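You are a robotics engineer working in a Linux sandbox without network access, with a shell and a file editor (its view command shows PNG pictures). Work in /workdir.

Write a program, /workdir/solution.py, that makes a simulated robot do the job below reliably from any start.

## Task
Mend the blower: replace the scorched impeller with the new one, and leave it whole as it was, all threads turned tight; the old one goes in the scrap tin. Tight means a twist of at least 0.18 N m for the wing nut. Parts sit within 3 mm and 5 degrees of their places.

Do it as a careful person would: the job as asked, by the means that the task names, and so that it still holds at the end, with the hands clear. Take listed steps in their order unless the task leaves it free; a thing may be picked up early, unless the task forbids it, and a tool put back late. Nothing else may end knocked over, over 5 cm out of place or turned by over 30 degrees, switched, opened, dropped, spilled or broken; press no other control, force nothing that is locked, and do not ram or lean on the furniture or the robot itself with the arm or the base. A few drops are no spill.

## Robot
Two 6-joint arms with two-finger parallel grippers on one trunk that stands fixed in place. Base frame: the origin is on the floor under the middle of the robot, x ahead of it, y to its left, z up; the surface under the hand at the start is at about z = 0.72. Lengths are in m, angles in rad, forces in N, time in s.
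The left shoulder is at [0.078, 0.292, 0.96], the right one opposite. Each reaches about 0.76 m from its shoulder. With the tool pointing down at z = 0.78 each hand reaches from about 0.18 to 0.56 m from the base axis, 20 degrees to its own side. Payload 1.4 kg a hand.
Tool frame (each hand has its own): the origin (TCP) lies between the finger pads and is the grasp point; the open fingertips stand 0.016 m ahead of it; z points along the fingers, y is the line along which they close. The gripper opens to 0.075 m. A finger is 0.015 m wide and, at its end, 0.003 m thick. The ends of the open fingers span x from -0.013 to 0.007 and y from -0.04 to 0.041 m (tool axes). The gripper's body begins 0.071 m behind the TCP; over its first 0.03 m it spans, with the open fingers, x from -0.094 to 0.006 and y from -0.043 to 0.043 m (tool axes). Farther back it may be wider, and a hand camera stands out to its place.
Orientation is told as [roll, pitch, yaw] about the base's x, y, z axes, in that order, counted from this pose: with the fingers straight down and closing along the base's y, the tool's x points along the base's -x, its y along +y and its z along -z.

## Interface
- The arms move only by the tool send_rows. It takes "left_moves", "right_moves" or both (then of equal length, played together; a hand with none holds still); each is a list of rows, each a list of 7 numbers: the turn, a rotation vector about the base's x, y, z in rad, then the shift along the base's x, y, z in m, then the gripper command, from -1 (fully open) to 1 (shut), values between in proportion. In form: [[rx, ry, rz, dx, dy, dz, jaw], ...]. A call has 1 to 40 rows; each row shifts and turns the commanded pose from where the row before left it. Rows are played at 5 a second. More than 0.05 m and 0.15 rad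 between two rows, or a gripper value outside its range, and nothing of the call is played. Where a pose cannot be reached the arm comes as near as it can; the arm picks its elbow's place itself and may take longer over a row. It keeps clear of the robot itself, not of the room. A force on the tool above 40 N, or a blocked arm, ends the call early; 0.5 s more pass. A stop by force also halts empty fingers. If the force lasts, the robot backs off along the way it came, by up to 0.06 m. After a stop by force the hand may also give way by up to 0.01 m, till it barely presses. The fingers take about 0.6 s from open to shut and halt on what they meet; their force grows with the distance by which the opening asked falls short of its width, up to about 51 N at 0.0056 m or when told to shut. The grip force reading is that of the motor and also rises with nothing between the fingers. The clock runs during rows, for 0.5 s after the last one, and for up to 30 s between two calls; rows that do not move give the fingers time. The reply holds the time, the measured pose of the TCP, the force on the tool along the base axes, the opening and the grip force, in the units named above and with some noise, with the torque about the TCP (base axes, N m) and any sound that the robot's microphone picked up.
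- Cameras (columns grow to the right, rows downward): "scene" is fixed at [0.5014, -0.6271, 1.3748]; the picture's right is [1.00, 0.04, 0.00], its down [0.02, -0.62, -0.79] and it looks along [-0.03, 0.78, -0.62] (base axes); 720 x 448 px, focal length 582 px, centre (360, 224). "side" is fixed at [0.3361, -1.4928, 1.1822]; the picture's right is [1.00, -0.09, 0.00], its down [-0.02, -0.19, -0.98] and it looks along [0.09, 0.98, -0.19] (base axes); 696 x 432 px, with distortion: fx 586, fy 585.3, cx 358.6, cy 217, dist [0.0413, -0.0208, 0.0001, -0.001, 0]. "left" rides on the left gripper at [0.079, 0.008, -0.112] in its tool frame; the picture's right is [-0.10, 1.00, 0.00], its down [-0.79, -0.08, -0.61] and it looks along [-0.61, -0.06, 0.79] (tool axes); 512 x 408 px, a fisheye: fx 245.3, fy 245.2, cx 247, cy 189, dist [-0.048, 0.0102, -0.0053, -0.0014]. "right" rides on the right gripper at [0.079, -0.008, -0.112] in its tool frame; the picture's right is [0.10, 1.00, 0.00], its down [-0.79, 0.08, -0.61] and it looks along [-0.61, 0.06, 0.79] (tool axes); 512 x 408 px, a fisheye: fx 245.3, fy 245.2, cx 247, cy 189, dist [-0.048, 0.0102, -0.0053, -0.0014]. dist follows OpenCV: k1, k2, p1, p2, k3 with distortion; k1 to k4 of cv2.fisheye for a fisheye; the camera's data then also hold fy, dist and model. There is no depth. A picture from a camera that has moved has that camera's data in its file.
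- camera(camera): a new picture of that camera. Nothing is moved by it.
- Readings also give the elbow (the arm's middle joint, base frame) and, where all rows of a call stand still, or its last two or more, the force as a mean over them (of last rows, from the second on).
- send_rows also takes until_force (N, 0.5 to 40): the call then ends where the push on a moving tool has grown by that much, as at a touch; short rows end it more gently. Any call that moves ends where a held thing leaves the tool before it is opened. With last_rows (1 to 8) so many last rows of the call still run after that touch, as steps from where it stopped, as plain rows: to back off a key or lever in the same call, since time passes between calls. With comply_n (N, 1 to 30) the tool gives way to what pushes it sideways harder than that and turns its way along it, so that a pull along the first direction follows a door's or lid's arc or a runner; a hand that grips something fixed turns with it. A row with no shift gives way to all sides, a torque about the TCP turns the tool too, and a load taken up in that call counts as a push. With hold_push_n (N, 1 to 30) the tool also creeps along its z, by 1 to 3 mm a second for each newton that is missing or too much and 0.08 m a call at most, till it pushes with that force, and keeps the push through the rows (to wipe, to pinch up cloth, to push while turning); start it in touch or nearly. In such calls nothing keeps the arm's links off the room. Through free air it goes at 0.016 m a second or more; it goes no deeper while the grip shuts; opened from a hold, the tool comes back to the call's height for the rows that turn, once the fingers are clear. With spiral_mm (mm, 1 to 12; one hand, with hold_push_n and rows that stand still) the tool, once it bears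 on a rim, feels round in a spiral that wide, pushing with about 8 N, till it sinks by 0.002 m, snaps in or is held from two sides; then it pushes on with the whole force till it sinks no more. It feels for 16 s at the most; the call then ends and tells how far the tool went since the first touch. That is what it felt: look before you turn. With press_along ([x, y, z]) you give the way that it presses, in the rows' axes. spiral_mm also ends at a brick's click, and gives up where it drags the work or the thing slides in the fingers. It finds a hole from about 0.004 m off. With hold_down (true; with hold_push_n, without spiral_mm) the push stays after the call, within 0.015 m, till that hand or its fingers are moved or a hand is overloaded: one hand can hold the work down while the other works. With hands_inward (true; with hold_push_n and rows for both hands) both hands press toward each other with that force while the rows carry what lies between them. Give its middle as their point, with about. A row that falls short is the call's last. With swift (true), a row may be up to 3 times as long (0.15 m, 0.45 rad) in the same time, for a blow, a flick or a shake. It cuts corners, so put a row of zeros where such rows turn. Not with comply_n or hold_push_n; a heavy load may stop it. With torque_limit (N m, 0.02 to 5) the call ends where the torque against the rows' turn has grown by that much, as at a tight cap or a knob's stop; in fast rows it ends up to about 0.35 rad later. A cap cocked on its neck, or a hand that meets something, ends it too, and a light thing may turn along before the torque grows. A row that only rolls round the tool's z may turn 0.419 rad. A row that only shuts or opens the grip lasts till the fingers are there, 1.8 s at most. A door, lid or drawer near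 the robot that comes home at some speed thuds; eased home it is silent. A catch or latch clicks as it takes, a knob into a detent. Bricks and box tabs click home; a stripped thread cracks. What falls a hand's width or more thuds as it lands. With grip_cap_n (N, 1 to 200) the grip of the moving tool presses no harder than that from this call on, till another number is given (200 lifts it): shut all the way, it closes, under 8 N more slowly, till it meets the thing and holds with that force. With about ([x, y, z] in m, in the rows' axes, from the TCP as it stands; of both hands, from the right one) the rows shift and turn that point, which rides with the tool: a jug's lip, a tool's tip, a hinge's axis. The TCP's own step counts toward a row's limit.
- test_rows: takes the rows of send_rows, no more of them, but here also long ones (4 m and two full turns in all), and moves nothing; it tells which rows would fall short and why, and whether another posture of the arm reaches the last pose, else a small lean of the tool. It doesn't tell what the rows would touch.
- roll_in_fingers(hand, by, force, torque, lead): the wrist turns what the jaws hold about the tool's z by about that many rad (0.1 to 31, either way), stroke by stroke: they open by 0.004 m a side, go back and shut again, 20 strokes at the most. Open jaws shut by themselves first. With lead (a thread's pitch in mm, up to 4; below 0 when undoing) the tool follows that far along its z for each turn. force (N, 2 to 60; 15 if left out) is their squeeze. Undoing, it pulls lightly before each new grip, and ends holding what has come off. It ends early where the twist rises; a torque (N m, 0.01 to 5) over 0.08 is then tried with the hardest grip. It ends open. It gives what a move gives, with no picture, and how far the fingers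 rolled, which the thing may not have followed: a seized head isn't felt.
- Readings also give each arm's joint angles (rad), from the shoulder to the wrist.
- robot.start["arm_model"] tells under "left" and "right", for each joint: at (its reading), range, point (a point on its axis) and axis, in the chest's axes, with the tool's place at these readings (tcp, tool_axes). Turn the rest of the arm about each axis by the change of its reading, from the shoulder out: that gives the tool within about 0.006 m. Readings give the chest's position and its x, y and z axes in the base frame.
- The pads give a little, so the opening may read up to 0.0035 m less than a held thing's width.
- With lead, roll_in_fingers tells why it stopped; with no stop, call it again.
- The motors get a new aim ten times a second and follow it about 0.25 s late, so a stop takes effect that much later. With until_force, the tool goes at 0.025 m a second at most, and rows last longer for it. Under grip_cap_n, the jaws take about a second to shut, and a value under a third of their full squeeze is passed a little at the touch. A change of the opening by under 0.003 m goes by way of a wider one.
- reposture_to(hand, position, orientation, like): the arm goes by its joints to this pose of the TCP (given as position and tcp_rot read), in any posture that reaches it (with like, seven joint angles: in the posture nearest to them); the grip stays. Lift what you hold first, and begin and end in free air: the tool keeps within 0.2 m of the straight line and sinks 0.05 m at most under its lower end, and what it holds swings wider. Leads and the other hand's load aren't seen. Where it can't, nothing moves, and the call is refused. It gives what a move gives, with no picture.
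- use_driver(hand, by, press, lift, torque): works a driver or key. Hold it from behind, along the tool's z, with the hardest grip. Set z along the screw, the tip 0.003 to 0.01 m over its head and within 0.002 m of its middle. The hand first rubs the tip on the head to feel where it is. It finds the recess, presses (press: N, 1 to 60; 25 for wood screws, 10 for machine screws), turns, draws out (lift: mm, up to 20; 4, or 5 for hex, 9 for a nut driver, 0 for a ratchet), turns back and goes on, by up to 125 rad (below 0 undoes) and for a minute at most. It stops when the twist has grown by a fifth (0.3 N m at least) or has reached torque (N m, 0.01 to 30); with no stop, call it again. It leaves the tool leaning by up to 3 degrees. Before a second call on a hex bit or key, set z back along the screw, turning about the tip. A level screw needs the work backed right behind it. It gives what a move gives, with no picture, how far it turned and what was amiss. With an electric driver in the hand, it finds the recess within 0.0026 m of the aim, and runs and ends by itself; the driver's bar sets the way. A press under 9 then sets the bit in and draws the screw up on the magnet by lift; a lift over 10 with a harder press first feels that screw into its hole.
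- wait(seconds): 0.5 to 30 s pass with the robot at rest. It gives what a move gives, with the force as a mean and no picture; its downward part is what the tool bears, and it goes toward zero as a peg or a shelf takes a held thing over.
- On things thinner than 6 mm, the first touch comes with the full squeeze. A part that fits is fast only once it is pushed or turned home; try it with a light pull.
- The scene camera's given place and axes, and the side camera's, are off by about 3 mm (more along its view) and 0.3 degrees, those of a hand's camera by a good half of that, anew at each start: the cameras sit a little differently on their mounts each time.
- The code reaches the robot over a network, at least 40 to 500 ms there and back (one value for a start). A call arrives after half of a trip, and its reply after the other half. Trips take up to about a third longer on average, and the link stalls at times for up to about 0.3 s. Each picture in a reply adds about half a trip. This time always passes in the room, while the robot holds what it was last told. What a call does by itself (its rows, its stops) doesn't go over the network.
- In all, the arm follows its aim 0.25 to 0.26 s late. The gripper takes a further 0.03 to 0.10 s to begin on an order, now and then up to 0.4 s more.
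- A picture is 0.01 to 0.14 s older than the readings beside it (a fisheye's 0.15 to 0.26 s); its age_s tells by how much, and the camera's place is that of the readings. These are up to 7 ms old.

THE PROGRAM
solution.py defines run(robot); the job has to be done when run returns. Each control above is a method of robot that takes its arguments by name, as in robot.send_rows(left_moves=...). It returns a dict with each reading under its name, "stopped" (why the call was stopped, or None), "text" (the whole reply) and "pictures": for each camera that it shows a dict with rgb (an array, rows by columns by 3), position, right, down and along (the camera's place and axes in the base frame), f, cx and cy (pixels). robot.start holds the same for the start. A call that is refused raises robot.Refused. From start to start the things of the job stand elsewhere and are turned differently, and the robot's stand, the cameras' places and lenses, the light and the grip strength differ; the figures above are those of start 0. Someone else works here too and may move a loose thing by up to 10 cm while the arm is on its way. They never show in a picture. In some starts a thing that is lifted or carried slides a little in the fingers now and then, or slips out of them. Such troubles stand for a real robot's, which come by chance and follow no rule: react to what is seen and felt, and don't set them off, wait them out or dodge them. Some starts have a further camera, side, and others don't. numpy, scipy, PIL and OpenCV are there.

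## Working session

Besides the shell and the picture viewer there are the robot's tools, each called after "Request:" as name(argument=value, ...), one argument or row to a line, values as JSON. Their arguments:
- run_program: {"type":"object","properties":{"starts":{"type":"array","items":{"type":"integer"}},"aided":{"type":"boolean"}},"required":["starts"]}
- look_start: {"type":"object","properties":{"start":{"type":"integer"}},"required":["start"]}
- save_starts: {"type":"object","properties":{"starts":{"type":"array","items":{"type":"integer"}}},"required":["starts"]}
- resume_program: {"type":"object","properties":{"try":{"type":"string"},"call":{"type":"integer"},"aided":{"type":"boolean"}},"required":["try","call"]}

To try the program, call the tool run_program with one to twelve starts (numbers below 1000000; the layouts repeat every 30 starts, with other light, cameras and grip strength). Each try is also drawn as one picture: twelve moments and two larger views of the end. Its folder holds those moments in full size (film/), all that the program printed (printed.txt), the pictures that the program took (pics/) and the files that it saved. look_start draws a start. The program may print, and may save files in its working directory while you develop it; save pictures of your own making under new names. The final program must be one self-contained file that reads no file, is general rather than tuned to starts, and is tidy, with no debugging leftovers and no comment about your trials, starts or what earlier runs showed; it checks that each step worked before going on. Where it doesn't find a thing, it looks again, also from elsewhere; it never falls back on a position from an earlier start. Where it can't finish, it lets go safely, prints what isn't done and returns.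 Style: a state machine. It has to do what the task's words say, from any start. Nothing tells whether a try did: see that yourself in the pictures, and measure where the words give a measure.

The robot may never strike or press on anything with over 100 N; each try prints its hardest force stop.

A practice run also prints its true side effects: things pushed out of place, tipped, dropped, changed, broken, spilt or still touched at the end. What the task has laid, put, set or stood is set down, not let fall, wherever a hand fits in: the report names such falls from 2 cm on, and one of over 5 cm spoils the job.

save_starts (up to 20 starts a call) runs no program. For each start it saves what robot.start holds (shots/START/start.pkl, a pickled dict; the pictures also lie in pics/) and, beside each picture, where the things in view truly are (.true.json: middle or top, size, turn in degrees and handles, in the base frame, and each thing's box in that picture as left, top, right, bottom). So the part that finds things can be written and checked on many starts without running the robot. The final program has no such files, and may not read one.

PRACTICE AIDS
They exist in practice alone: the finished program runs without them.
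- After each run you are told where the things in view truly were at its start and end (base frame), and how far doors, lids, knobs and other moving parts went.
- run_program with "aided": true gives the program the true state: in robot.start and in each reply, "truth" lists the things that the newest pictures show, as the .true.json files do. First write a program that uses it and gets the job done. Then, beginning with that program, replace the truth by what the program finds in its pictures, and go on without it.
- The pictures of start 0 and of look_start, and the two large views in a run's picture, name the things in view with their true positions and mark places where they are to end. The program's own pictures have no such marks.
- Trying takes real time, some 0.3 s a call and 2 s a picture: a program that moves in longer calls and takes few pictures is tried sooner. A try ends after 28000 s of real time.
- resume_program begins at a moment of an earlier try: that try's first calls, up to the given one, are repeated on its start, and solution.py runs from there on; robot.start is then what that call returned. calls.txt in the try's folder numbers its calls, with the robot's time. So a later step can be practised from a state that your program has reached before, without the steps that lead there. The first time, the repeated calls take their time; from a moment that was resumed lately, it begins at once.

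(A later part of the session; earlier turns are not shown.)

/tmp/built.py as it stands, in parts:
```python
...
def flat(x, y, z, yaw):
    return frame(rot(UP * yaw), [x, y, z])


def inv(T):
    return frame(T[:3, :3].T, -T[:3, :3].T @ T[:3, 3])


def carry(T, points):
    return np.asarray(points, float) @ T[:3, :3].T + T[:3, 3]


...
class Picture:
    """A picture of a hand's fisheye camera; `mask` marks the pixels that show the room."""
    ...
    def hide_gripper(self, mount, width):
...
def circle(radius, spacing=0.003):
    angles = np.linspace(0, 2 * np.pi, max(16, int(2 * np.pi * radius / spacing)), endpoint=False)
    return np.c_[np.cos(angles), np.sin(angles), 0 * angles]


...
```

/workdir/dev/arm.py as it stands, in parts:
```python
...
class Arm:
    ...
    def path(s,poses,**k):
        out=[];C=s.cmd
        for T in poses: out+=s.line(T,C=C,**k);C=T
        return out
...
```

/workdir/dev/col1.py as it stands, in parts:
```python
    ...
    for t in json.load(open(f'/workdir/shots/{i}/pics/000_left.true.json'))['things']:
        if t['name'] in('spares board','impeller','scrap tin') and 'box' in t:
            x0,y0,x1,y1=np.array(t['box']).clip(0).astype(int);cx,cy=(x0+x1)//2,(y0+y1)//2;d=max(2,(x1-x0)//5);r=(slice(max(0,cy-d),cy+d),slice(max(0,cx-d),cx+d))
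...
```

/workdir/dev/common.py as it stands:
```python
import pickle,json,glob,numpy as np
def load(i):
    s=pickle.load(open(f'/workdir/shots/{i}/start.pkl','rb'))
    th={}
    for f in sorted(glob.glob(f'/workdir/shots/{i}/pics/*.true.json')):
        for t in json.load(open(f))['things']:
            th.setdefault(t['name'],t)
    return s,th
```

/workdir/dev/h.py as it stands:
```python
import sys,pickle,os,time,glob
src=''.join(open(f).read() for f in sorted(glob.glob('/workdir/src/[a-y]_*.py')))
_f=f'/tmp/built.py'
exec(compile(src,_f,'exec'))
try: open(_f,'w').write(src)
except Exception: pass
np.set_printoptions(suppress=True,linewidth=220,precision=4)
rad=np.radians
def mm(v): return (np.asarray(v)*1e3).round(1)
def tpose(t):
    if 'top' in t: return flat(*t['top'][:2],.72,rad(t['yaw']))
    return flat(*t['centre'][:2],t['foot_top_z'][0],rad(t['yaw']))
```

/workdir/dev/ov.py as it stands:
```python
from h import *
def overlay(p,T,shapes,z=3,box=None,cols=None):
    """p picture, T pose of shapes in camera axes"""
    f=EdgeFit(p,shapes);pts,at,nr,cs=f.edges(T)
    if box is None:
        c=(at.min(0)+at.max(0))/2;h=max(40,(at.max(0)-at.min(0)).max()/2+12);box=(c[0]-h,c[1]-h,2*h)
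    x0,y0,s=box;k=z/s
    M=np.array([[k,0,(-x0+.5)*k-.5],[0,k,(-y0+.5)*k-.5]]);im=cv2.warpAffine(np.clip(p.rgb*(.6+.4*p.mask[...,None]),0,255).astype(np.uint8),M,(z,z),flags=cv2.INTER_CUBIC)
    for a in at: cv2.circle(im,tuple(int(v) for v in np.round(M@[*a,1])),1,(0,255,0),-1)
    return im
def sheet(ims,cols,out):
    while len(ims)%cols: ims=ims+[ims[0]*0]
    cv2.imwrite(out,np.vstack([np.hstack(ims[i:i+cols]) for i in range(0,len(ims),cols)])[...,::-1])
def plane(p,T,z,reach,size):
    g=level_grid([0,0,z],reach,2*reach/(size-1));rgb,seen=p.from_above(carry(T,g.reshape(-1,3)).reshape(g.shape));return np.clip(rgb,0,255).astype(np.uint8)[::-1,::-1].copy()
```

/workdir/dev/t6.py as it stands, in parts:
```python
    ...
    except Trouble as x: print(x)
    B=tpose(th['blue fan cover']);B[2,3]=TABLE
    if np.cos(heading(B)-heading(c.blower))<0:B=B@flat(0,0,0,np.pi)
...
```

```bash
cd /workdir; awk 'NR>40' runs/019_start8/out.txt | grep -v -E 'turn 1[78]. False|grip 0.01[23]|see True' | cut -c1-210 | head -150; echo; tail -n 14 runs/019_start3/out.txt | cut -c1-200; cat runs/019_start6/out.txt | tail -n 16 | cut -c1-200
```

```text
[195 314]    free True
[197 316]    held wing nut grip pt [ 1.  -0.  17.3] ytilt -0.3 true [-69.2   0.8 105. ] yaw -101 tilt 1 err [-0.6  0.2 -0. ] 22deg slant 0.5
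[197 316] DELIVER wing nut on the table 10
[199 322]    held wing nut grip pt [ 2.  -0.1 17. ] ytilt -0.9 true [ 328.6 -297.3   40. ] yaw -119 tilt 1 err [2.7 2.1 1.5] 10deg slant 0.0
[204 330]    met 1.1 miss [-1.4  0.3  7.1] F [-1.4, -1.6, 8.7]
[207 334] CHECK wing nut on the table 10
[208 334]    find wing nut loose 0.5 true [ 331.9 -294.8    0. ] yaw -104 tilt 0 err [2.4 1.4 1.2] -1deg slant 0.0
[208 334] TAKE wing nut on the table 9
[219 354]    turn 104 False z 76.3 Mz -0.03 miss [ 0.2  0.3 -0.4] w 0.0134 trim 0.8
[325 529]    free False
[338 549]    free True
[340 551]    held wing nut grip pt [ 1.2 -0.1 18.1] ytilt 0.2 true [ 73.4  -0.2 112. ] yaw -98 tilt 1 err [-0.3  1.2 -0.4] 8deg slant 0.0
[340 551] DELIVER wing nut on the table 9
[342 556]    held wing nut grip pt [ 1.5  0.5 18. ] ytilt 0.3 true [ 155.2 -196.1   40. ] yaw -136 tilt 1 err [ 3.1  2.1 -0.6] 1deg slant 0.0
[347 564]    met -0.4 miss [-0.8 -0.3  5.6] F [-0.1, -0.5, 8.9]
[350 568] CHECK wing nut on the table 9
[351 568]    find wing nut loose 1.7 true [ 153.9 -197.7    0. ] yaw -129 tilt 0 err [ 1.5  2.  -0.8] -2deg slant 0.0
[351 568] TAKE finger guard on the table 8
[354 574]    find finger guard fitted 0.4 true [ 0.  0. 74.] yaw -180 tilt 0 err [0. 0. 0.] 0deg slant 0.0
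[356 576]    find finger guard fitted 0.4 true [ 0.  0. 74.] yaw -180 tilt 0 err [-0. -0. -0.] 0deg slant 0.0
[360 582]    met -0.3 miss [-0.5  0.3  5.7] F [0.3, 0.0, 4.3]
[367 589]    find finger guard fitted 0.1 true [ 0.  0. 74.] yaw -180 tilt 0 err [0. 0. 0.] 0deg slant 0.0
[368 591]    grip 0.0579 41.1 miss [-0.  -0.4 -0.3] tipB [-0.4  0.3 77.9]
[370 593]    held finger guard grip pt [ 1.6  0.2 15. ] ytilt -0.1 true [  2.2  -0.4 114. ] yaw -180 tilt 1 err [-0.8  1.5  2.2] 0deg slant 1.6
[370 593] DELIVER finger guard on the table 8
[372 599]    held finger guard grip pt [ 3.3  0.3 16.3] ytilt 0.4 true [ 411.8 -371.2   33. ] yaw -171 tilt 3 err [2.2 3.7 3.5] 0deg slant 2.6
[376 606]    met 1.8 miss [-1.1 -0.8  4.8] F [-0.9, -0.5, 2.5]
[379 610] CHECK finger guard on the table 8
[380 610]    find finger guard loose 0.6 true [ 412.5 -371.8    0. ] yaw -173 tilt 0 err [0.7 3.3 1.6] 0deg slant 0.3
[380 610] TAKE fan cover on the table 7
[383 617]    find fan cover fitted 0.3 true [ 0.  0. 70.] yaw -180 tilt 0 err [ 0.  0. -0.] 0deg slant 0.0
[385 619]    find fan cover fitted 0.3 true [ 0.  0. 70.] yaw -180 tilt 0 err [-0.  0.  0.] 0deg slant 0.0
[389 625]    met -0.2 miss [ 0.1 -1.   5.8] F [0.4, -2.4, 5.3]
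[391 627]    find fan cover fitted 0.1 true [ 0.  0. 70.] yaw -180 tilt 0 err [ 0.  0. -0.] 0deg slant 0.0
[392 629]    grip 0.0513 39.7 miss [ 0.3  0.8 -0.8] tipB [ 0.4 -0.8 74.9]
[394 632]    held fan cover grip pt [ 2.5  0.4 14.7] ytilt 0.0 true [  4.2   0.5 108. ] yaw -180 tilt 1 err [-0.5  1.3  1. ] -0deg slant 0.7
[394 632] DELIVER fan cover on the table 7
[396 636]    held fan cover grip pt [ 2.5  0.3 14.7] ytilt -0.1 true [  17.9 -227.2   37. ] yaw -160 tilt 0 err [ 0.4  1.  -0.7] -0deg slant 0.4
[401 644]    met -0.5 miss [-0.4  0.6  5.5] F [1.1, -1.0, 3.5]
[404 648] CHECK fan cover on the table 7
[405 648]    find fan cover loose 0.6 true [  15.9 -228.2    0. ] yaw -160 tilt 0 err [ 0.8  0.2 -0.8] -0deg slant 0.4
[405 648] TAKE scorched impeller in the tin 6
[408 655]    find scorched impeller fitted 0.2 true [ 0.  0. 47.] yaw -180 tilt 0 err [-0.  0. -0.] 0deg slant 0.0
[410 657]    find scorched impeller fitted 0.3 true [ 0.  0. 47.] yaw -180 tilt 0 err [0. 0. 0.] 0deg slant 0.0
[421 669]    find scorched impeller fitted 0.2 true [ 0.  0. 47.] yaw -180 tilt 0 err [ 0.  0. -0.] 0deg slant 0.0
[422 671]    grip 0.0145 42.8 miss [-0.9  0.9 -0.6] tipB [ 1.1  0.1 73.2]
[423 674]    > None ['heard: pop'] M [0.0, -0.04, -0.01] w 0.0145
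[424 674]    held scorched impeller grip pt [-0.7  0.4 15. ] ytilt 0.9 true [ 0.  0. 90.] yaw -180 tilt 0 err [-0.5 -0.5  1. ] 0deg slant 1.4
[424 674] DELIVER scorched impeller in the tin 6
[426 679]    held scorched impeller grip pt [-0.3  0.6 15.4] ytilt 0.9 true [-276.  -189.2   57. ] yaw 112 tilt 41 err [-10.9  -7.3  17.8] 1deg slant 39.8
[426 679]    find scrap tin loose 37.0 true [-269.1 -193.3    0. ] yaw 164 tilt None err [  8.3 -12.  -17.2] 89deg slant 1.1
[428 682]    held scorched impeller grip pt [-0.3  0.6 15.4] ytilt 0.6 true [-240.6 -192.7   49. ] yaw 114 tilt 32 err [-8.9 -7.2 15. ] 1deg slant 31.1
[428 682]    find scrap tin loose 19.4 true [-269.1 -193.3    0. ] yaw 164 tilt None err [ 11.6   7.1 -15.7] 90deg slant 0.6
[430 684]    held scorched impeller grip pt [-0.3  0.9 15.4] ytilt 1.1 true [-235.4 -177.8   43. ] yaw 113 tilt 31 err [-9.9 -3.6 15. ] 1deg slant 29.7
[430 684]    find scrap tin loose 2.4 true [-269.1 -193.3    0. ] yaw 164 tilt None err [ 10.3   9.1 -14.2] 90deg slant 0.7
[436 695]    met -1.5 miss [ 0.4 -0.9  4.5] F [-11.6, 6.8, 2.2]
[439 699] CHECK scorched impeller in the tin 6
[440 699]    find scorched impeller loose 4.5 true [-254.7 -183.     4. ] yaw 113 tilt 0 err [ 2.2 -2.7 -0.5] 1deg slant 2.9
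[440 699] TAKE new impeller on the blower 5
[443 706]    find new impeller loose 4.3 true [221.4 -85.4   8. ] yaw -54 tilt 0 err [ 0.1  0.8 -0.9] 0deg slant 2.3
[445 708]    find new impeller loose 1.0 true [221.4 -85.4   8. ] yaw -54 tilt 0 err [0.3 1.8 1.5] 1deg slant 0.5
[452 716]    find new impeller loose 0.9 true [221.4 -85.4   8. ] yaw -54 tilt 0 err [0.5 2.7 1.6] 0deg slant 1.0
[453 719]    grip 0.0144 43.1 miss [ 0.3  0.1 -0.6] tipB [221.6 -83.9  35.9]
[455 722]    held new impeller grip pt [ 1.8  0.3 15.3] ytilt 0.2 true [220.9 -87.6  54. ] yaw -54 tilt 1 err [0.1 1.5 2.9] 0deg slant 0.4
[455 722] DELIVER new impeller on the blower 5
[457 726]    held new impeller grip pt [ 2.1  0.4 14.6] ytilt 0.2 true [-1.4 -0.2 99. ] yaw -90 tilt 1 err [1.1 0.6 3.4] -0deg slant 0.2
[459 728]    held new impeller grip pt [ 2.9  0.4 13.1] ytilt 0.8 true [ 0.  0. 75.] yaw -90 tilt 1 err [0.5 0.7 4. ] -0deg slant 0.9
[462 733]    met 18.1 miss [ 1.2 -0.7 11.8] F [0.8, -0.7, 10.8]
[465 737]    held new impeller grip pt [ 2.8  0.5 13.3] ytilt 1.0 true [-1.4 -0.2 72. ] yaw -89 tilt 1 err [ 1.2 -0.4  4.6] -1deg slant 0.4
[472 746]    met 17.9 miss [ 0.9 -0.9 11.5] F [-0.5, 0.4, 9.4]
[475 749]    held new impeller grip pt [ 2.9  0.5 13. ] ytilt 0.9 true [-3.   1.1 73. ] yaw -89 tilt 1 err [1.2 0.1 5.3] -1deg slant 0.6
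[479 756]    met 18.1 miss [ 0.8 -0.8 12.3] F [1.5, -0.9, 9.7]
[482 759]    held new impeller grip pt [ 3.1  0.5 12.7] ytilt 1.0 true [-2. -1. 72.] yaw -90 tilt 1 err [ 1.4 -1.2  4.7] -0deg slant 0.3
[486 765]    met 18.4 miss [ 0.7 -1.  12.7] F [2.0, -0.6, 10.9]
[489 769]    held new impeller grip pt [ 2.7  0.5 13.5] ytilt 0.7 true [-1.2 -1.6 73. ] yaw -89 tilt 1 err [0.2 0.9 4.9] -1deg slant 0.7
[498 781]    > None ['heard: snap'] M [-0.08, 0.06, -0.02] w 0.0144
[498 781]    met 2.9 miss [ 0.8 -0.4  5.9] F [-0.5, 0.9, 6.6]
[502 787] CHECK new impeller on the blower 5
[503 787]    find new impeller loose 7.1 true [ 0.  0. 47.] yaw -90 tilt 0 err [-5.9 -1.  -7. ] 0deg slant 0.9
CHECK [  -15.6   -14.2 -2351.8    -5.9    -1.     -7. ]
[503 787] TAKE fan cover on the blower 4
[506 794]    find fan cover loose 2.0 true [  15.9 -228.2    0. ] yaw -160 tilt 0 err [ 1.9  0.3 -1.8] -0deg slant 0.5
[508 796]    find fan cover loose 0.6 true [  15.9 -228.2    0. ] yaw -160 tilt 0 err [ 1.3  0.3 -1.3] 0deg slant 0.5
[512 802]    met 0.3 miss [ 2.5 -0.5  3.3] F [-1.0, -0.2, 2.1]
[519 809]    find fan cover loose 0.8 true [  15.9 -228.2    0. ] yaw -160 tilt 0 err [ 0.9  1.  -1.2] -0deg slant 0.5
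[520 812]    grip 0.0517 40.0 miss [-0.5  0.3 -0.5] tipB [  17.8 -227.6    4.5]
[522 814]    held fan cover grip pt [ 1.8  0.4 15.7] ytilt -0.3 true [  19.3 -227.    37. ] yaw -160 tilt 1 err [1.  0.7 0.6] -0deg slant 0.9
[522 814] DELIVER fan cover on the blower 4
[524 818]    held fan cover grip pt [ 1.9  0.5 15.7] ytilt -0.2 true [  2.2  -0.4 111. ] yaw -180 tilt 0 err [-0.9  0.9  0.9] 0deg slant 0.3
[526 820]    held fan cover grip pt [ 1.6  0.5 15.8] ytilt -0.2 true [ 2.2 -0.4 86. ] yaw -180 tilt 0 err [-0.6  0.8  1.1] 0deg slant 0.3
[534 831]    met 0.1 miss [-1.3  0.3  3.1] F [1.3, 1.2, 4.2]
[537 835] CHECK fan cover on the blower 4
[538 835]    find fan cover loose 0.6 true [ 0.6  0.8 70. ] yaw -180 tilt 0 err [-0.1  0.   0.4] -0deg slant 0.6
CHECK [11.1  1.3 -1.8  0.5  0.8  0.4]
[538 835] TAKE finger guard on the blower 3
[541 842]    find finger guard loose 1.8 true [ 412.5 -371.8    0. ] yaw -173 tilt 0 err [0.8 3.6 0.4] 0deg slant 0.4
[543 844]    find finger guard loose 0.4 true [ 412.5 -371.8    0. ] yaw -173 tilt 0 err [0.6 3.9 0.7] 0deg slant 0.5
[548 852]    met -0.9 miss [0.4 0.8 5.1] F [1.2, 0.0, 4.5]
[552 856]    find finger guard loose 0.5 true [ 412.5 -371.8    0. ] yaw -173 tilt 0 err [0.3 3.6 0.7] -1deg slant 0.3
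[553 858]    grip 0.0575 40.5 miss [1.4 1.4 0.3] tipB [ 413.4 -369.9    4.6]
[555 860]    held finger guard grip pt [ 3.1  0.3 15.3] ytilt -0.6 true [ 412.4 -370.4   40. ] yaw -173 tilt 1 err [0.3 3.6 1.7] 0deg slant 0.5
[555 860] DELIVER finger guard on the blower 3
[557 866]    held finger guard grip pt [ 3.5  0.4 14.6] ytilt -1.3 true [  1.6  -1.2 114. ] yaw -180 tilt 1 err [-0.2  2.1  1.9] 1deg slant 2.1
[559 868]    held finger guard grip pt [ 3.3  0.4 15.1] ytilt -0.7 true [ 4.4 -0.9 88. ] yaw -180 tilt 1 err [-1.   0.9  1.2] -1deg slant 0.9
[568 880]    met 0.7 miss [-0.7  0.3  6.7] F [-0.4, 0.5, 5.6]
[571 884] CHECK finger guard on the blower 3
[572 884]    find finger guard loose 0.4 true [ 0.6  0.8 74. ] yaw -180 tilt 0 err [-0.4 -0.3  1.4] 0deg slant 0.3
CHECK [-3.3 -4.6  3.3  0.3  0.5  1.4]
[572 884] TAKE wing nut on the blower 2
[575 891]    find wing nut loose 1.1 true [ 153.9 -197.7    0. ] yaw -129 tilt 0 err [ 0.   1.3 -1.3] 1deg slant 0.0
[577 893]    find wing nut loose 1.1 true [ 153.9 -197.7    0. ] yaw -129 tilt 0 err [ 0.9  0.6 -1.3] -2deg slant 0.0
[585 904]    met 1.0 miss [-0.9 -0.1  4. ] F [-4.5, 0.7, 5.9]
[592 911]    find wing nut loose 0.6 true [ 153.9 -197.7    0. ] yaw -129 tilt 0 err [ 0.4  1.  -0.3] -2deg slant 0.0
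[595 915]    held wing nut grip pt [ 3.2  0.6 16.5] ytilt -0.0 true [ 154.3 -200.5   45. ] yaw -129 tilt 0 err [-0.8  0.1 -0.1] -2deg slant 0.0
[595 915] DELIVER wing nut on the blower 2
[597 920]    held wing nut grip pt [ 3.2  0.6 16.5] ytilt -0.0 true [ 71.2   0.2 117. ] yaw -74 tilt 0 err [-0.2  0.3 -0.4] -2deg slant 0.3
[599 923]    held wing nut grip pt [-3.2  0.8 18.5] ytilt -0.1 true [71.8  1.  90. ] yaw -74 tilt 0 err [ 1.7 -8.   0.9] -5deg slant 0.0
[604 930]    met 2.1 miss [ 0.8 -0.8  8.1] F [-0.9, 0.5, 10.6]
[606 937]    turn -180 False z  Mz 0.04 miss [-2.4 -4.7  3.3] w 0.0134 trim 0.8
[608 940]    free False
[620 962]    turn -177 False z 81.0 Mz 0.09 miss [ 0.7 -0.2  2. ] w 0.013 trim 0.8
[632 983]    turn -179 False z 80.5 Mz 0.06 miss [0.8 0.2 1.5] w 0.0126 trim 0.8
[644 1005]    turn -179 False z 80.0 Mz 0.08 miss [ 0.8  0.1 -1. ] w 0.0126 trim 0.8
[653 1022]    turn -179 False z 79.5 Mz 0.04 miss [ 0.1 -0.6  0.7] w 0.0123 trim 0.8
[664 1043]    turn -179 False z 79.0 Mz 0.08 miss [ 0.8  0.2 -0.7] w 0.0122 trim 0.8
[676 1066]    turn -179 False z 78.5 Mz 0.07 miss [ 0.6 -0.3 -0.3] w 0.0122 trim 0.8
[684 1082]    turn -179 False z 78.0 Mz 0.03 miss [ 0.4 -0.7  0.3] w 0.0124 trim 0.8
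[696 1103]    turn -179 False z 77.5 Mz 0.02 miss [ 1.3  0.5 -0.2] w 0.0127 trim 0.8
[704 1119]    turn -179 False z 77.0 Mz 0.07 miss [ 0.7  0.  -1.4] w 0.0126 trim 0.8
[711 1137]    turn -179 False z 76.5 Mz 0.09 miss [ 0.9  0.1 -0.2] w 0.0124 trim 0.8
[719 1157]    turn -179 False z 76.0 Mz 0.1 miss [-0.1 -1.  -0.9] w 0.0124 trim 0.8
[726 1175]    turn -179 False z 76.0 Mz 0.19 miss [ 0.4 -0.7 -0.5] w 0.0121 trim 0.8
[738 1191]    > stopped in row 3 (left hand): the torque grew by the amount asked; the commanded pose is now the measured one ['stopped in row 3 (left hand): the torque grew by the amount asked; the commanded p
[738 1191]    turn -180 True z 76.0 Mz -0.07 miss [0. 0. 0.] w 0.0125 trim 0.8
[739 1192]    turn -6 False z 76.0 Mz 0.3 miss [ 0.4 -0.1  0.2] w 0.0125 trim 0.8
[740 1194]    turn -6 False z 76.0 Mz 0.37 miss [-0.3 -0.7  0.1] w 0.0125 trim 0.8
[741 1195]    turn -6 False z 76.0 Mz 0.18 miss [-0.2 -0.3  0.1] w 0.0126 trim 0.8
[742 1196]    turn -6 False z 76.0 Mz 0.5 miss [-0.  -0.2  0.1] w 0.0126 trim 0.8
[744 1200] CHECK wing nut on the blower 2
[744 1200] TAKE wing nut on the blower 1
[747 1205]    find wing nut loose 2.0 true [ 331.9 -294.8    0. ] yaw -104 tilt 0 err [1.8 3.5 0.9] -0deg slant 0.0
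[749 1207]    find wing nut loose 0.4 true [ 331.9 -294.8    0. ] yaw -104 tilt 0 err [1.5 3.7 0.9] -2deg slant 0.0
[757 1218]    met 1.7 miss [4.3 3.1 4.7] F [-3.6, -1.8, 4.1]
[761 1222]    find wing nut loose 1.4 true [ 331.9 -294.8    0. ] yaw -104 tilt 0 err [1.4 5.2 2.7] -2deg slant 0.0
[764 1226]    held wing nut grip pt [ 1.1 -0.  14.9] ytilt -0.1 true [ 332.8 -296.8   46. ] yaw -104 tilt 0 err [0.5 4.9 3.5] -2deg slant 0.0
[764 1226] DELIVER wing nut on the blower 1
[766 1231]    held wing nut grip pt [ 1.1 -0.  14.9] ytilt -0.1 true [-70.9  -3.  117. ] yaw -78 tilt 0 err [-1.6  2.3  1.3] -2deg slant 0.1
[768 1234]    held wing nut grip pt [ 0.1  1.1 15.2] ytilt 0.1 true [-69.5  -2.8  91. ] yaw -79 tilt 0 err [-1.7  1.6  2. ] -4deg slant 0.0
[776 1244]    met 1.7 miss [ 0.1 -0.1  7.7] F [-2.9, 2.1, 4.6]
[778 1251]    turn -180 False z  Mz 0.08 miss [ 2.3 -0.   4.5] w 0.0133 trim 0.8

Trouble: the left arm was stopped: stopped in row 1 (left hand): the held thing left the tool; the commanded pose is now the measured one.
[302 408] RECOVER wing nut on the table 10
[302 408] GIVE_UP wing nut on the table 10
Not done: the wing nut is not on the table.
Not done: the wing nut is not on the table.
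Not done: the finger guard is not on the table.
Not done: the fan cover is not on the table.
Not done: the scorched impeller is not in the tin.
Not done: the new impeller is not on the blower.
Not done: the fan cover is not on the blower.
Not done: the finger guard is not on the blower.
Not done: the wing nut is not on the blower.
Not done: the wing nut is not on the blower.
[302 408] END
[36 63]    see True 256 405 tip [-97.6 273.4 269.8] corr [0.9 1.4 0.1]
[38 66]    see True 195 330 tip [ 74.1 259.  268.5] corr [-1.4  1.2  0.1]
Trouble: the scrap tin was not found.
[44 74] RECOVER wing nut on the table 10
[44 74] GIVE_UP wing nut on the table 10
Not done: the wing nut is not on the table.
Not done: the wing nut is not on the table.
Not done: the finger guard is not on the table.
Not done: the fan cover is not on the table.
Not done: the scorched impeller is not in the tin.
Not done: the new impeller is not on the blower.
Not done: the fan cover is not on the blower.
Not done: the finger guard is not on the blower.
Not done: the wing nut is not on the blower.
Not done: the wing nut is not on the blower.
[44 74] END
```

View /workdir/runs/019_start8/film.png

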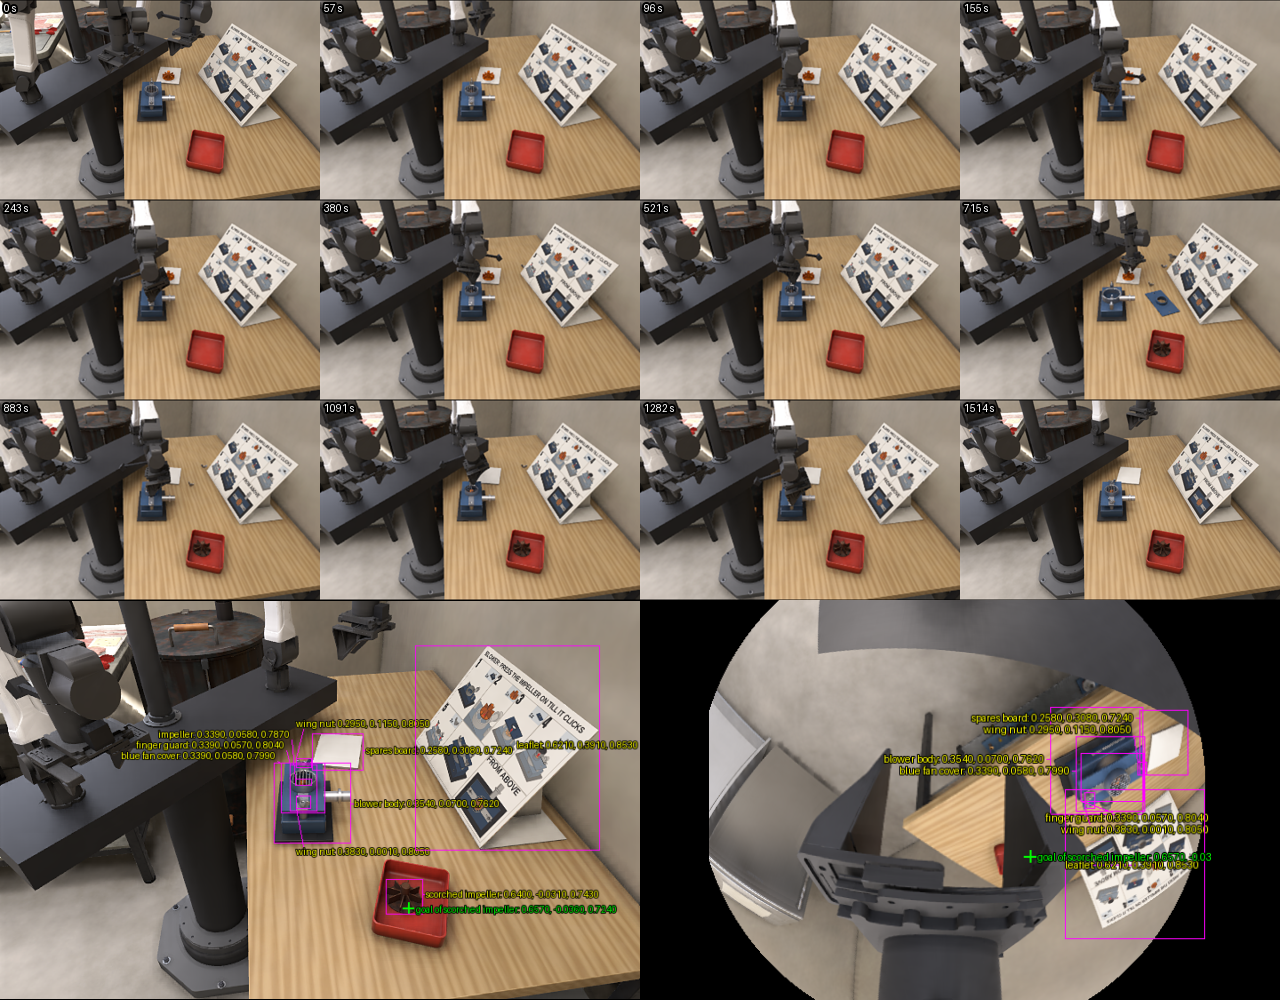

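```bash
cd /workdir; tail -n 22 runs/019_start8/out.txt | grep -v 'grip 0' | cut -c1-330; echo; grep -B12 'Trouble' runs/019_start3/out.txt | cut -c1-260; cat runs/019_start3/printed.txt | tail -5; ls runs/019_start8/ runs/019_start8/film; grep -E '^ *(60[3-8]|73[6-9]|74[0-3])\b' runs/019_start8/calls.txt | cut -c1-250
```

```text
[846 1377]    turn -180 False z 78.5 Mz 0.06 miss [ 0.2 -0.  -2. ] w 0.0127 trim 0.8
[854 1393]    turn -180 False z 78.0 Mz 0.02 miss [ 0.4  0.3 -0.6] w 0.0126 trim 0.8
[866 1416]    turn -180 False z 77.5 Mz 0.09 miss [ 0.6  0.4 -2.6] w 0.0123 trim 0.8
[878 1438]    turn -180 False z 77.0 Mz 0.05 miss [ 0.8  0.8 -1.4] w 0.0125 trim 0.8
[890 1460]    turn -179 False z 76.5 Mz 0.02 miss [ 0.6  0.5 -0.7] w 0.0122 trim 0.8
[901 1482]    turn -179 False z 76.0 Mz 0.05 miss [ 1.   1.2 -0.5] w 0.0123 trim 0.8
[913 1500]    > stopped in row 8 (left hand): the torque grew by the amount asked; the commanded pose is now the measured one ['stopped in row 8 (left hand): the torque grew by the amount asked; the commanded pose is now the measured one'] M [0.02, -0.08, -0.02] w 0.0125
[913 1500]    turn -179 True z 76.0 Mz -0.02 miss [0. 0. 0.] w 0.0125 trim 0.8
[914 1501]    turn -6 False z 76.0 Mz 0.24 miss [0.1 0.3 0.3] w 0.0125 trim 0.8
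[915 1502]    turn -6 False z 76.0 Mz 0.31 miss [-0.2 -0.  -0.1] w 0.0125 trim 0.8
[916 1504]    turn -6 False z 76.0 Mz 0.38 miss [0.4 0.3 0. ] w 0.0125 trim 0.8
[917 1505]    turn -6 False z 76.0 Mz 0.42 miss [-0.   0.2 -0.1] w 0.0125 trim 0.8
[918 1506]    turn -6 False z 76.0 Mz 0.47 miss [-0.7 -0.3  0. ] w 0.0123 trim 0.8
[920 1510] CHECK wing nut on the blower 1
[920 1510] FINISH 0
[921 1514] END

[258 350]    grip 0.032 40.8 miss [-1.1 -0.1 -2. ] tipB [-71.    0.3  80. ]
[259 352]    turn 90 False z 80.9 Mz -0.07 miss [-1.6 -0.7 -2.8] w 0.032 trim 0.0
[270 366]    grip 0.0129 45.8 miss [-0.8 -0.4 -1.9] tipB [-71.3   0.6  80.4]
[271 368]    turn 90 False z 81.1 Mz -0.08 miss [-1.6 -1.1 -2.7] w 0.0125 trim 0.0
[282 381]    grip 0.0317 41.9 miss [-0.4 -1.1  2.2] tipB [-71.8   1.2  84.7]
[283 383]    turn 90 False z 81.4 Mz -0.06 miss [-1.1 -0.9  1.7] w 0.0317 trim 0.0
[285 385]    free False
[293 396]    grip 0.0127 35.8 miss [-1.  -0.1 -2.1] tipB [-71.    0.4  80.7]
[294 398]    turn 90 False z 81.6 Mz -0.04 miss [-1.9 -1.5 -2.8] w 0.0126 trim 0.0
[296 400]    free False
[302 408]    > stopped in row 1 (left hand): the held thing left the tool; the commanded pose is now the measured one ['stopped in row 1 (left hand): the held thing left the tool; the commanded pose is now the measured one'] M [0.02, -0.02, 0.05] w 0.0126
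[302 408]    grip 0.0126 37.2 miss [-1.6  2.  -3.9] tipB [-69.8  -1.6  79.1]
Trouble: the left arm was stopped: stopped in row 1 (left hand): the held thing left the tool; the commanded pose is now the measured one.
runs/019_start8/:
calls.txt
ck
film
film.png
looks
out.txt
pics
printed.txt
solution.py

runs/019_start8/film:
00_0s.png
01_57s.png
02_96s.png
03_155s.png
04_243s.png
05_380s.png
06_521s.png
07_715s.png
08_883s.png
09_1091s.png
10_1282s.png
11_1514s.png
603 928.6 s send_rows
604 930.1 s send_rows
605 931.2 s send_rows
606 937.1 s send_rows
607 938.8 s send_rows
608 939.8 s send_rows
736 1188.1 s send_rows
737 1189.9 s send_rows
738 1191.2 s send_rows
739 1192.5 s send_rows
740 1193.8 s send_rows
741 1195.1 s send_rows
742 1196.3 s send_rows
743 1198.0 s send_rows
```

```bash
cd /workdir/dev; cat > leaf.py <<'E'
from h import *
d=sys.argv[1];last={}
for n in sorted(int(os.path.basename(f)[:-4]) for f in glob.glob(d+'/looks/*.pkl')):
    L=pickle.load(open(f'{d}/looks/{n}.pkl','rb'))
    for t in L['truth']:
        if t['name'] in sys.argv[2:] :
            k=t['name']+('t' if 'top' in t else '');c=(tuple(t.get('centre',t.get('top'))),t['yaw'])
            if last.get(k,(None,))[0]!=c: print(n,'prev look',last.get(k,(0,0))[1],t,'tool',mm(L['tool'][:3,3]))
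            last[k]=(c,n)
E
python leaf.py ../runs/019_start8 leaflet | cut -c1-420
```

```text
3 prev look 0 {'name': 'leaflet', 'centre': [0.602, 0.366, 0.853], 'size': [0.42, 0.193, 0.265], 'yaw': -37.0, 'tilt': 0, 'foot_top_z': [0.72, 0.985]} tool [ 262.2  160.1 1006.9]
199 prev look 197 {'name': 'leaflet', 'centre': [0.61, 0.369, 0.853], 'size': [0.42, 0.193, 0.265], 'yaw': -38.0, 'tilt': 0, 'foot_top_z': [0.72, 0.985]} tool [368.5 498.6 781. ]
372 prev look 370 {'name': 'leaflet', 'centre': [0.618, 0.391, 0.853], 'size': [0.42, 0.193, 0.265], 'yaw': -44.0, 'tilt': 0, 'foot_top_z': [0.72, 0.985]} tool [377.4 609.1 778.5]
761 prev look 749 {'name': 'leaflet', 'centre': [0.621, 0.391, 0.853], 'size': [0.42, 0.193, 0.265], 'yaw': -45.0, 'tilt': 0, 'foot_top_z': [0.72, 0.985]} tool [363.1 498.4 741.1]
```

```bash
cd /workdir/dev; cat > lay.py <<'E'
from h import *
from common import load
from ov import sheet
ims=[]
for i in range(30):
    s,th=load(i);im=np.full((270,250,3),255,np.uint8)
    P=lambda p:(int((0.85-p[1])*190),int(255-p[0]*250*.95))
    P=lambda p:(int((0.85-p[1])*200),int(250-p[0]*200))
    def box(t,sx,sy,col,c=None):
        T=flat(*(c or t.get('centre',t.get('top')))[:2],0,rad(t['yaw']));cv2.polylines(im,[np.array([P(carry(T,[a*sx/2,b*sy/2,0])) for a,b in((1,1),(1,-1),(-1,-1),(-1,1))])],True,col,1)
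    for n,col in(('leaflet',(0,0,0)),('spares board',(0,160,0)),('blue fan cover',(0,0,255))):
        if n in th: box(th[n],*th[n]['size'][:2],col)
    if 'scrap tin' in th: box(th['scrap tin'],.15,.12,(255,0,0))
    if 'impeller' in th: cv2.circle(im,P(th['impeller']['centre']),6,(255,128,0),-1)
    cv2.circle(im,P([.06,.3]),3,(0,0,0),-1)
    for r in(.25,.5): cv2.circle(im,P([.06,.3]),int(r*200),(200,200,200),1)
    cv2.putText(im,str(i),(3,15),0,.5,(0,0,0));cv2.rectangle(im,(0,0),(249,269),(0,0,0));ims.append(im[30:])if 0 else ims.append(im)
    L=th.get('leaflet');B=th['blue fan cover']
    if L:
        TL=flat(*L['centre'][:2],0,rad(L['yaw']));f=lambda p:mm(carry(inv(TL),[*p[:2],0])[:2]+[0,.0965]).astype(int)
        print(i,L['size'],'yaw',L['yaw'],'blower',f(B['centre']),'tin',f(th['scrap tin'].get('top',th['scrap tin'].get('centre'))),'imp',f(th['impeller']['centre']) if 'impeller' in th else None,'base',f([.06,.3]))
sheet(ims,6,'/tmp/lay.png')
E
python lay.py
```

```text
1 [0.42, 0.193, 0.265] yaw -43.0 blower [  -2 -263] tin [ 240 -115] imp [-213 -173] base [-443 -315]
2 [0.42, 0.193, 0.265] yaw -46.0 blower [ -47 -253] tin [ 181 -109] imp [-293 -102] base [-403 -328]
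3 [0.42, 0.193, 0.265] yaw -48.0 blower [  96 -219] tin [ 364 -107] imp [-221 -105] base [-279 -443]
5 [0.42, 0.193, 0.265] yaw -35.0 blower [  28 -196] tin [ 303 -184] imp [-278  -60] base [-392 -355]
7 [0.42, 0.193, 0.265] yaw -35.0 blower [ -51 -281] tin [ 212 -187] imp [-227  -70] base [-463 -262]
8 [0.42, 0.193, 0.265] yaw -37.0 blower [ -24 -308] tin [ 285 -191] imp [-215 -168] base [-393 -282]
10 [0.42, 0.193, 0.265] yaw -53.0 blower [ 124 -273] tin [ 346 -110] imp [ -65 -266] base [-268 -378]
12 [0.42, 0.193, 0.265] yaw -45.0 blower [ 110 -298] tin [393 -98] imp [ -65 -182] base [-256 -375]
13 [0.42, 0.193, 0.265] yaw -46.0 blower [ -41 -252] tin [203 -95] imp [-331  -76] base [-480 -303]
14 [0.42, 0.193, 0.265] yaw -51.0 blower [   1 -194] tin [ 234 -108] imp [-349 -167] base [-381 -356]
16 [0.42, 0.193, 0.265] yaw -49.0 blower [ -54 -224] tin [162 -79] imp [-336  -58] base [-494 -310]
17 [0.42, 0.193, 0.265] yaw -49.0 blower [ -20 -296] tin [ 204 -116] imp [-258 -138] base [-462 -350]
18 [0.42, 0.193, 0.265] yaw -43.0 blower [  71 -286] tin [ 340 -115] imp [-150 -132] base [-367 -301]
19 [0.42, 0.193, 0.265] yaw -52.0 blower [  77 -166] tin [329 -74] imp [-162 -110] base [-325 -388]
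21 [0.42, 0.193, 0.265] yaw -53.0 blower [ 190 -245] tin [416  -8] imp [ -23 -196] base [-233 -337]
22 [0.42, 0.193, 0.265] yaw -42.0 blower [ -33 -213] tin [ 244 -106] imp [-328  -87] base [-397 -316]
23 [0.42, 0.193, 0.265] yaw -45.0 blower [ -36 -171] tin [265 -90] imp [-310  -24] base [-436 -274]
25 [0.42, 0.193, 0.265] yaw -45.0 blower [ 118 -266] tin [ 360 -112] imp [ -89 -233] base [-308 -330]
26 [0.42, 0.193, 0.265] yaw -37.0 blower [   8 -235] tin [ 298 -165] imp [-242  -90] base [-422 -280]
28 [0.42, 0.193, 0.265] yaw -45.0 blower [ -19 -204] tin [ 246 -112] imp [-267  -43] base [-398 -298]
29 [0.42, 0.193, 0.265] yaw -46.0 blower [ -22 -272] tin [ 204 -110] imp [-316  -97] base [-413 -367]
```

View /tmp/lay.png

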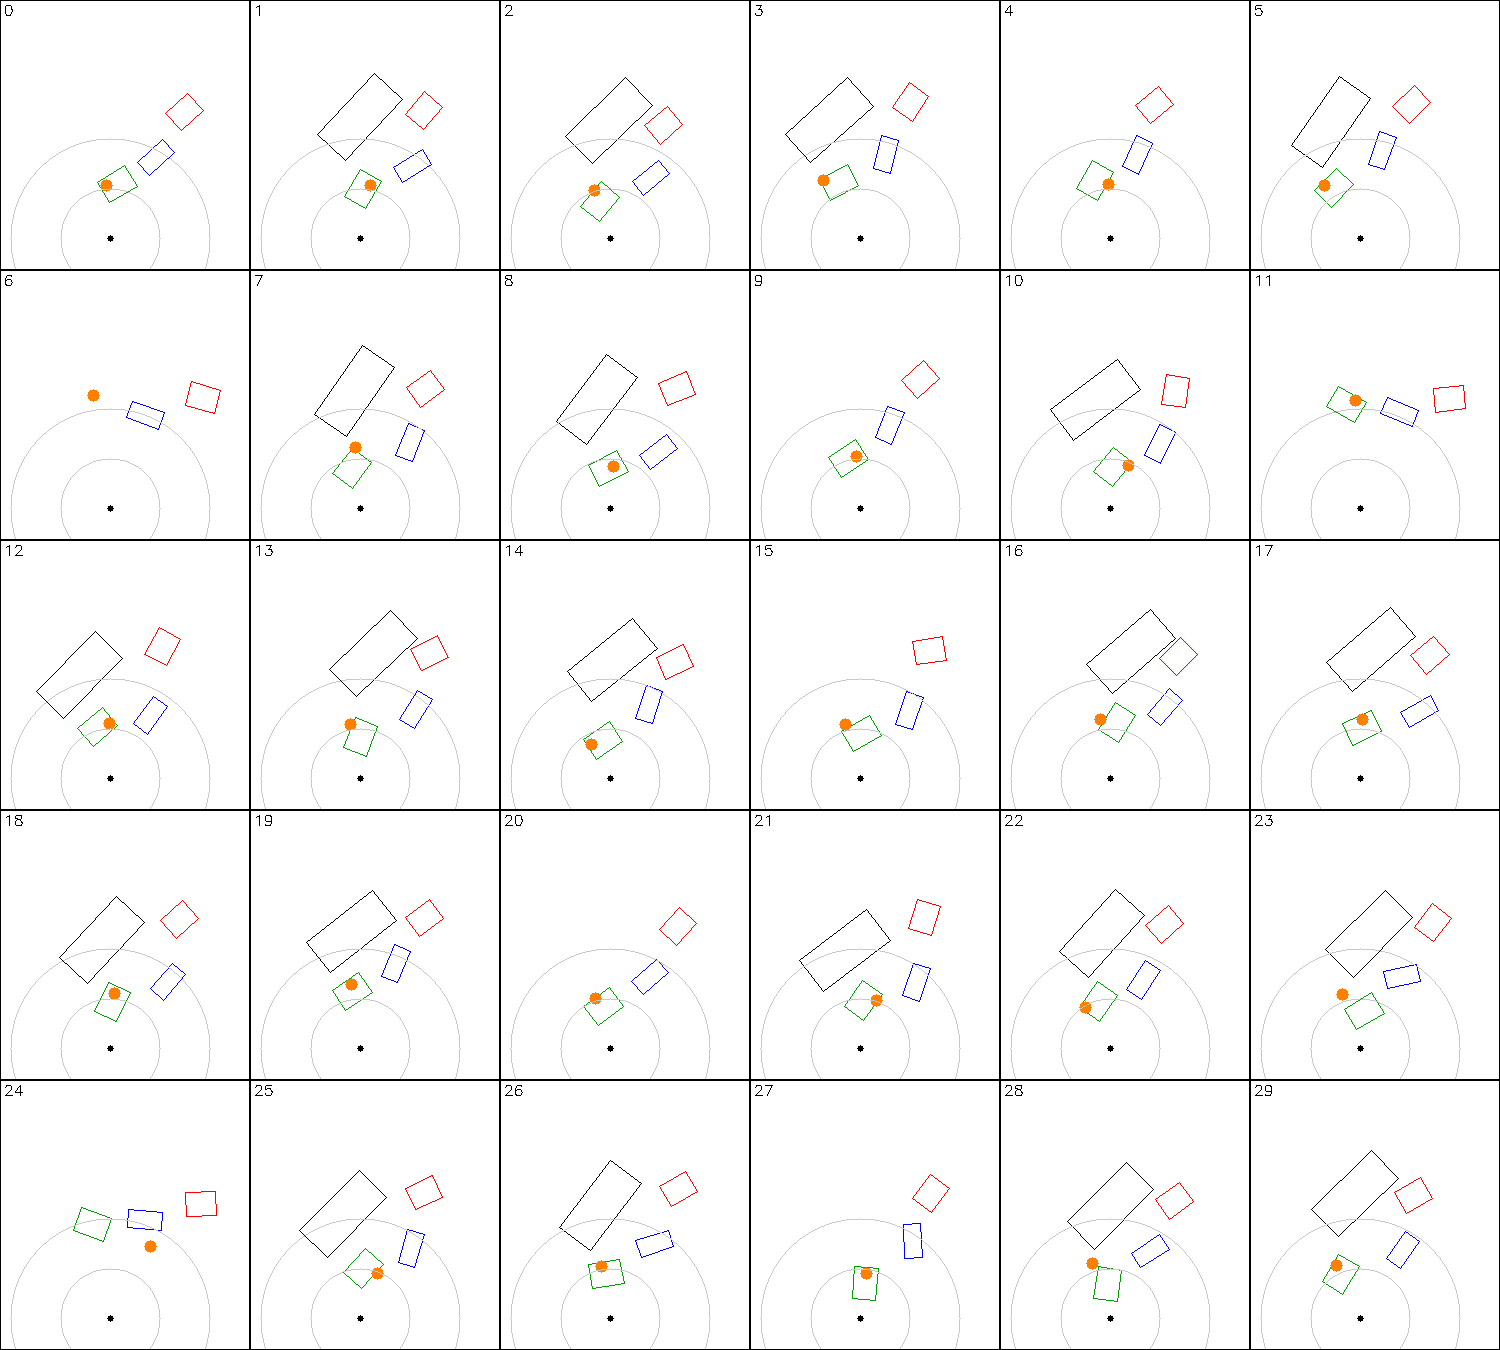

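```bash
cd /workdir/dev; cat > map1.py <<'E'
import w
from w import *
from ov import sheet
def lookpic(f):
    L=pickle.load(open(f,'rb'));p=Picture(dict(L['meta'],rgb=cv2.imdecode(L['png'],1)),L['gains']);p.hide_gripper(L['seat'],L['width']);p.pose=L['pose'];return p,L
if __name__=='__main__':
    job,g=pickle.load(open('../runs/019_start8/ck/44.pkl','rb'));T=job.eyes.table
    im=np.dstack([(T.room>0)*200,np.clip(T.air/.1,0,1)*255,(T.air==0)*255]).astype(np.uint8)
    im=cv2.resize(im,(816,816),interpolation=0)
    P=lambda p:(int((p[1]-T.places[0,0].imag)/.005*816/221),int((p[0]-T.places[0,0].real)/.005*816/221))
    TL=flat(.602,.366,0,rad(-37));cv2.polylines(im,[np.array([P(carry(TL,[a*.21,b*.0965,0])) for a,b in((1,1),(1,-1),(-1,-1),(-1,1))])],True,(255,255,255),2)
    for p in job.eyes.parts:
        if p.spot is not None: cv2.circle(im,P(p.spot[:2,3]),6,(0,0,0),-1);print(p.name,p.spot[:2,3])
    im=im[::-1,::-1]
    ns=sorted(int(os.path.basename(f)[:-4]) for f in glob.glob('../runs/019_start8/looks/*.pkl'));ns=[n for n in ns if 32<n<=44];print(ns)
    ps=[np.clip(lookpic(f'../runs/019_start8/looks/{n}.pkl')[0].rgb,0,255).astype(np.uint8) for n in ns]
    ps=[cv2.resize(p,(341,272)) for p in ps]
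    cv2.imwrite('/tmp/m.png',np.hstack([im,np.vstack([np.hstack(ps[i:i+2]) for i in(0,2,4)])])[...,::-1])
E
python map1.py
```

```text
fan cover [0.51 0.21]
finger guard [0.38 0.61]
wing nut [0.4 0.3]
wing nut [0.37 0.5 ]
[34, 36, 38, 40, 42, 44]
```

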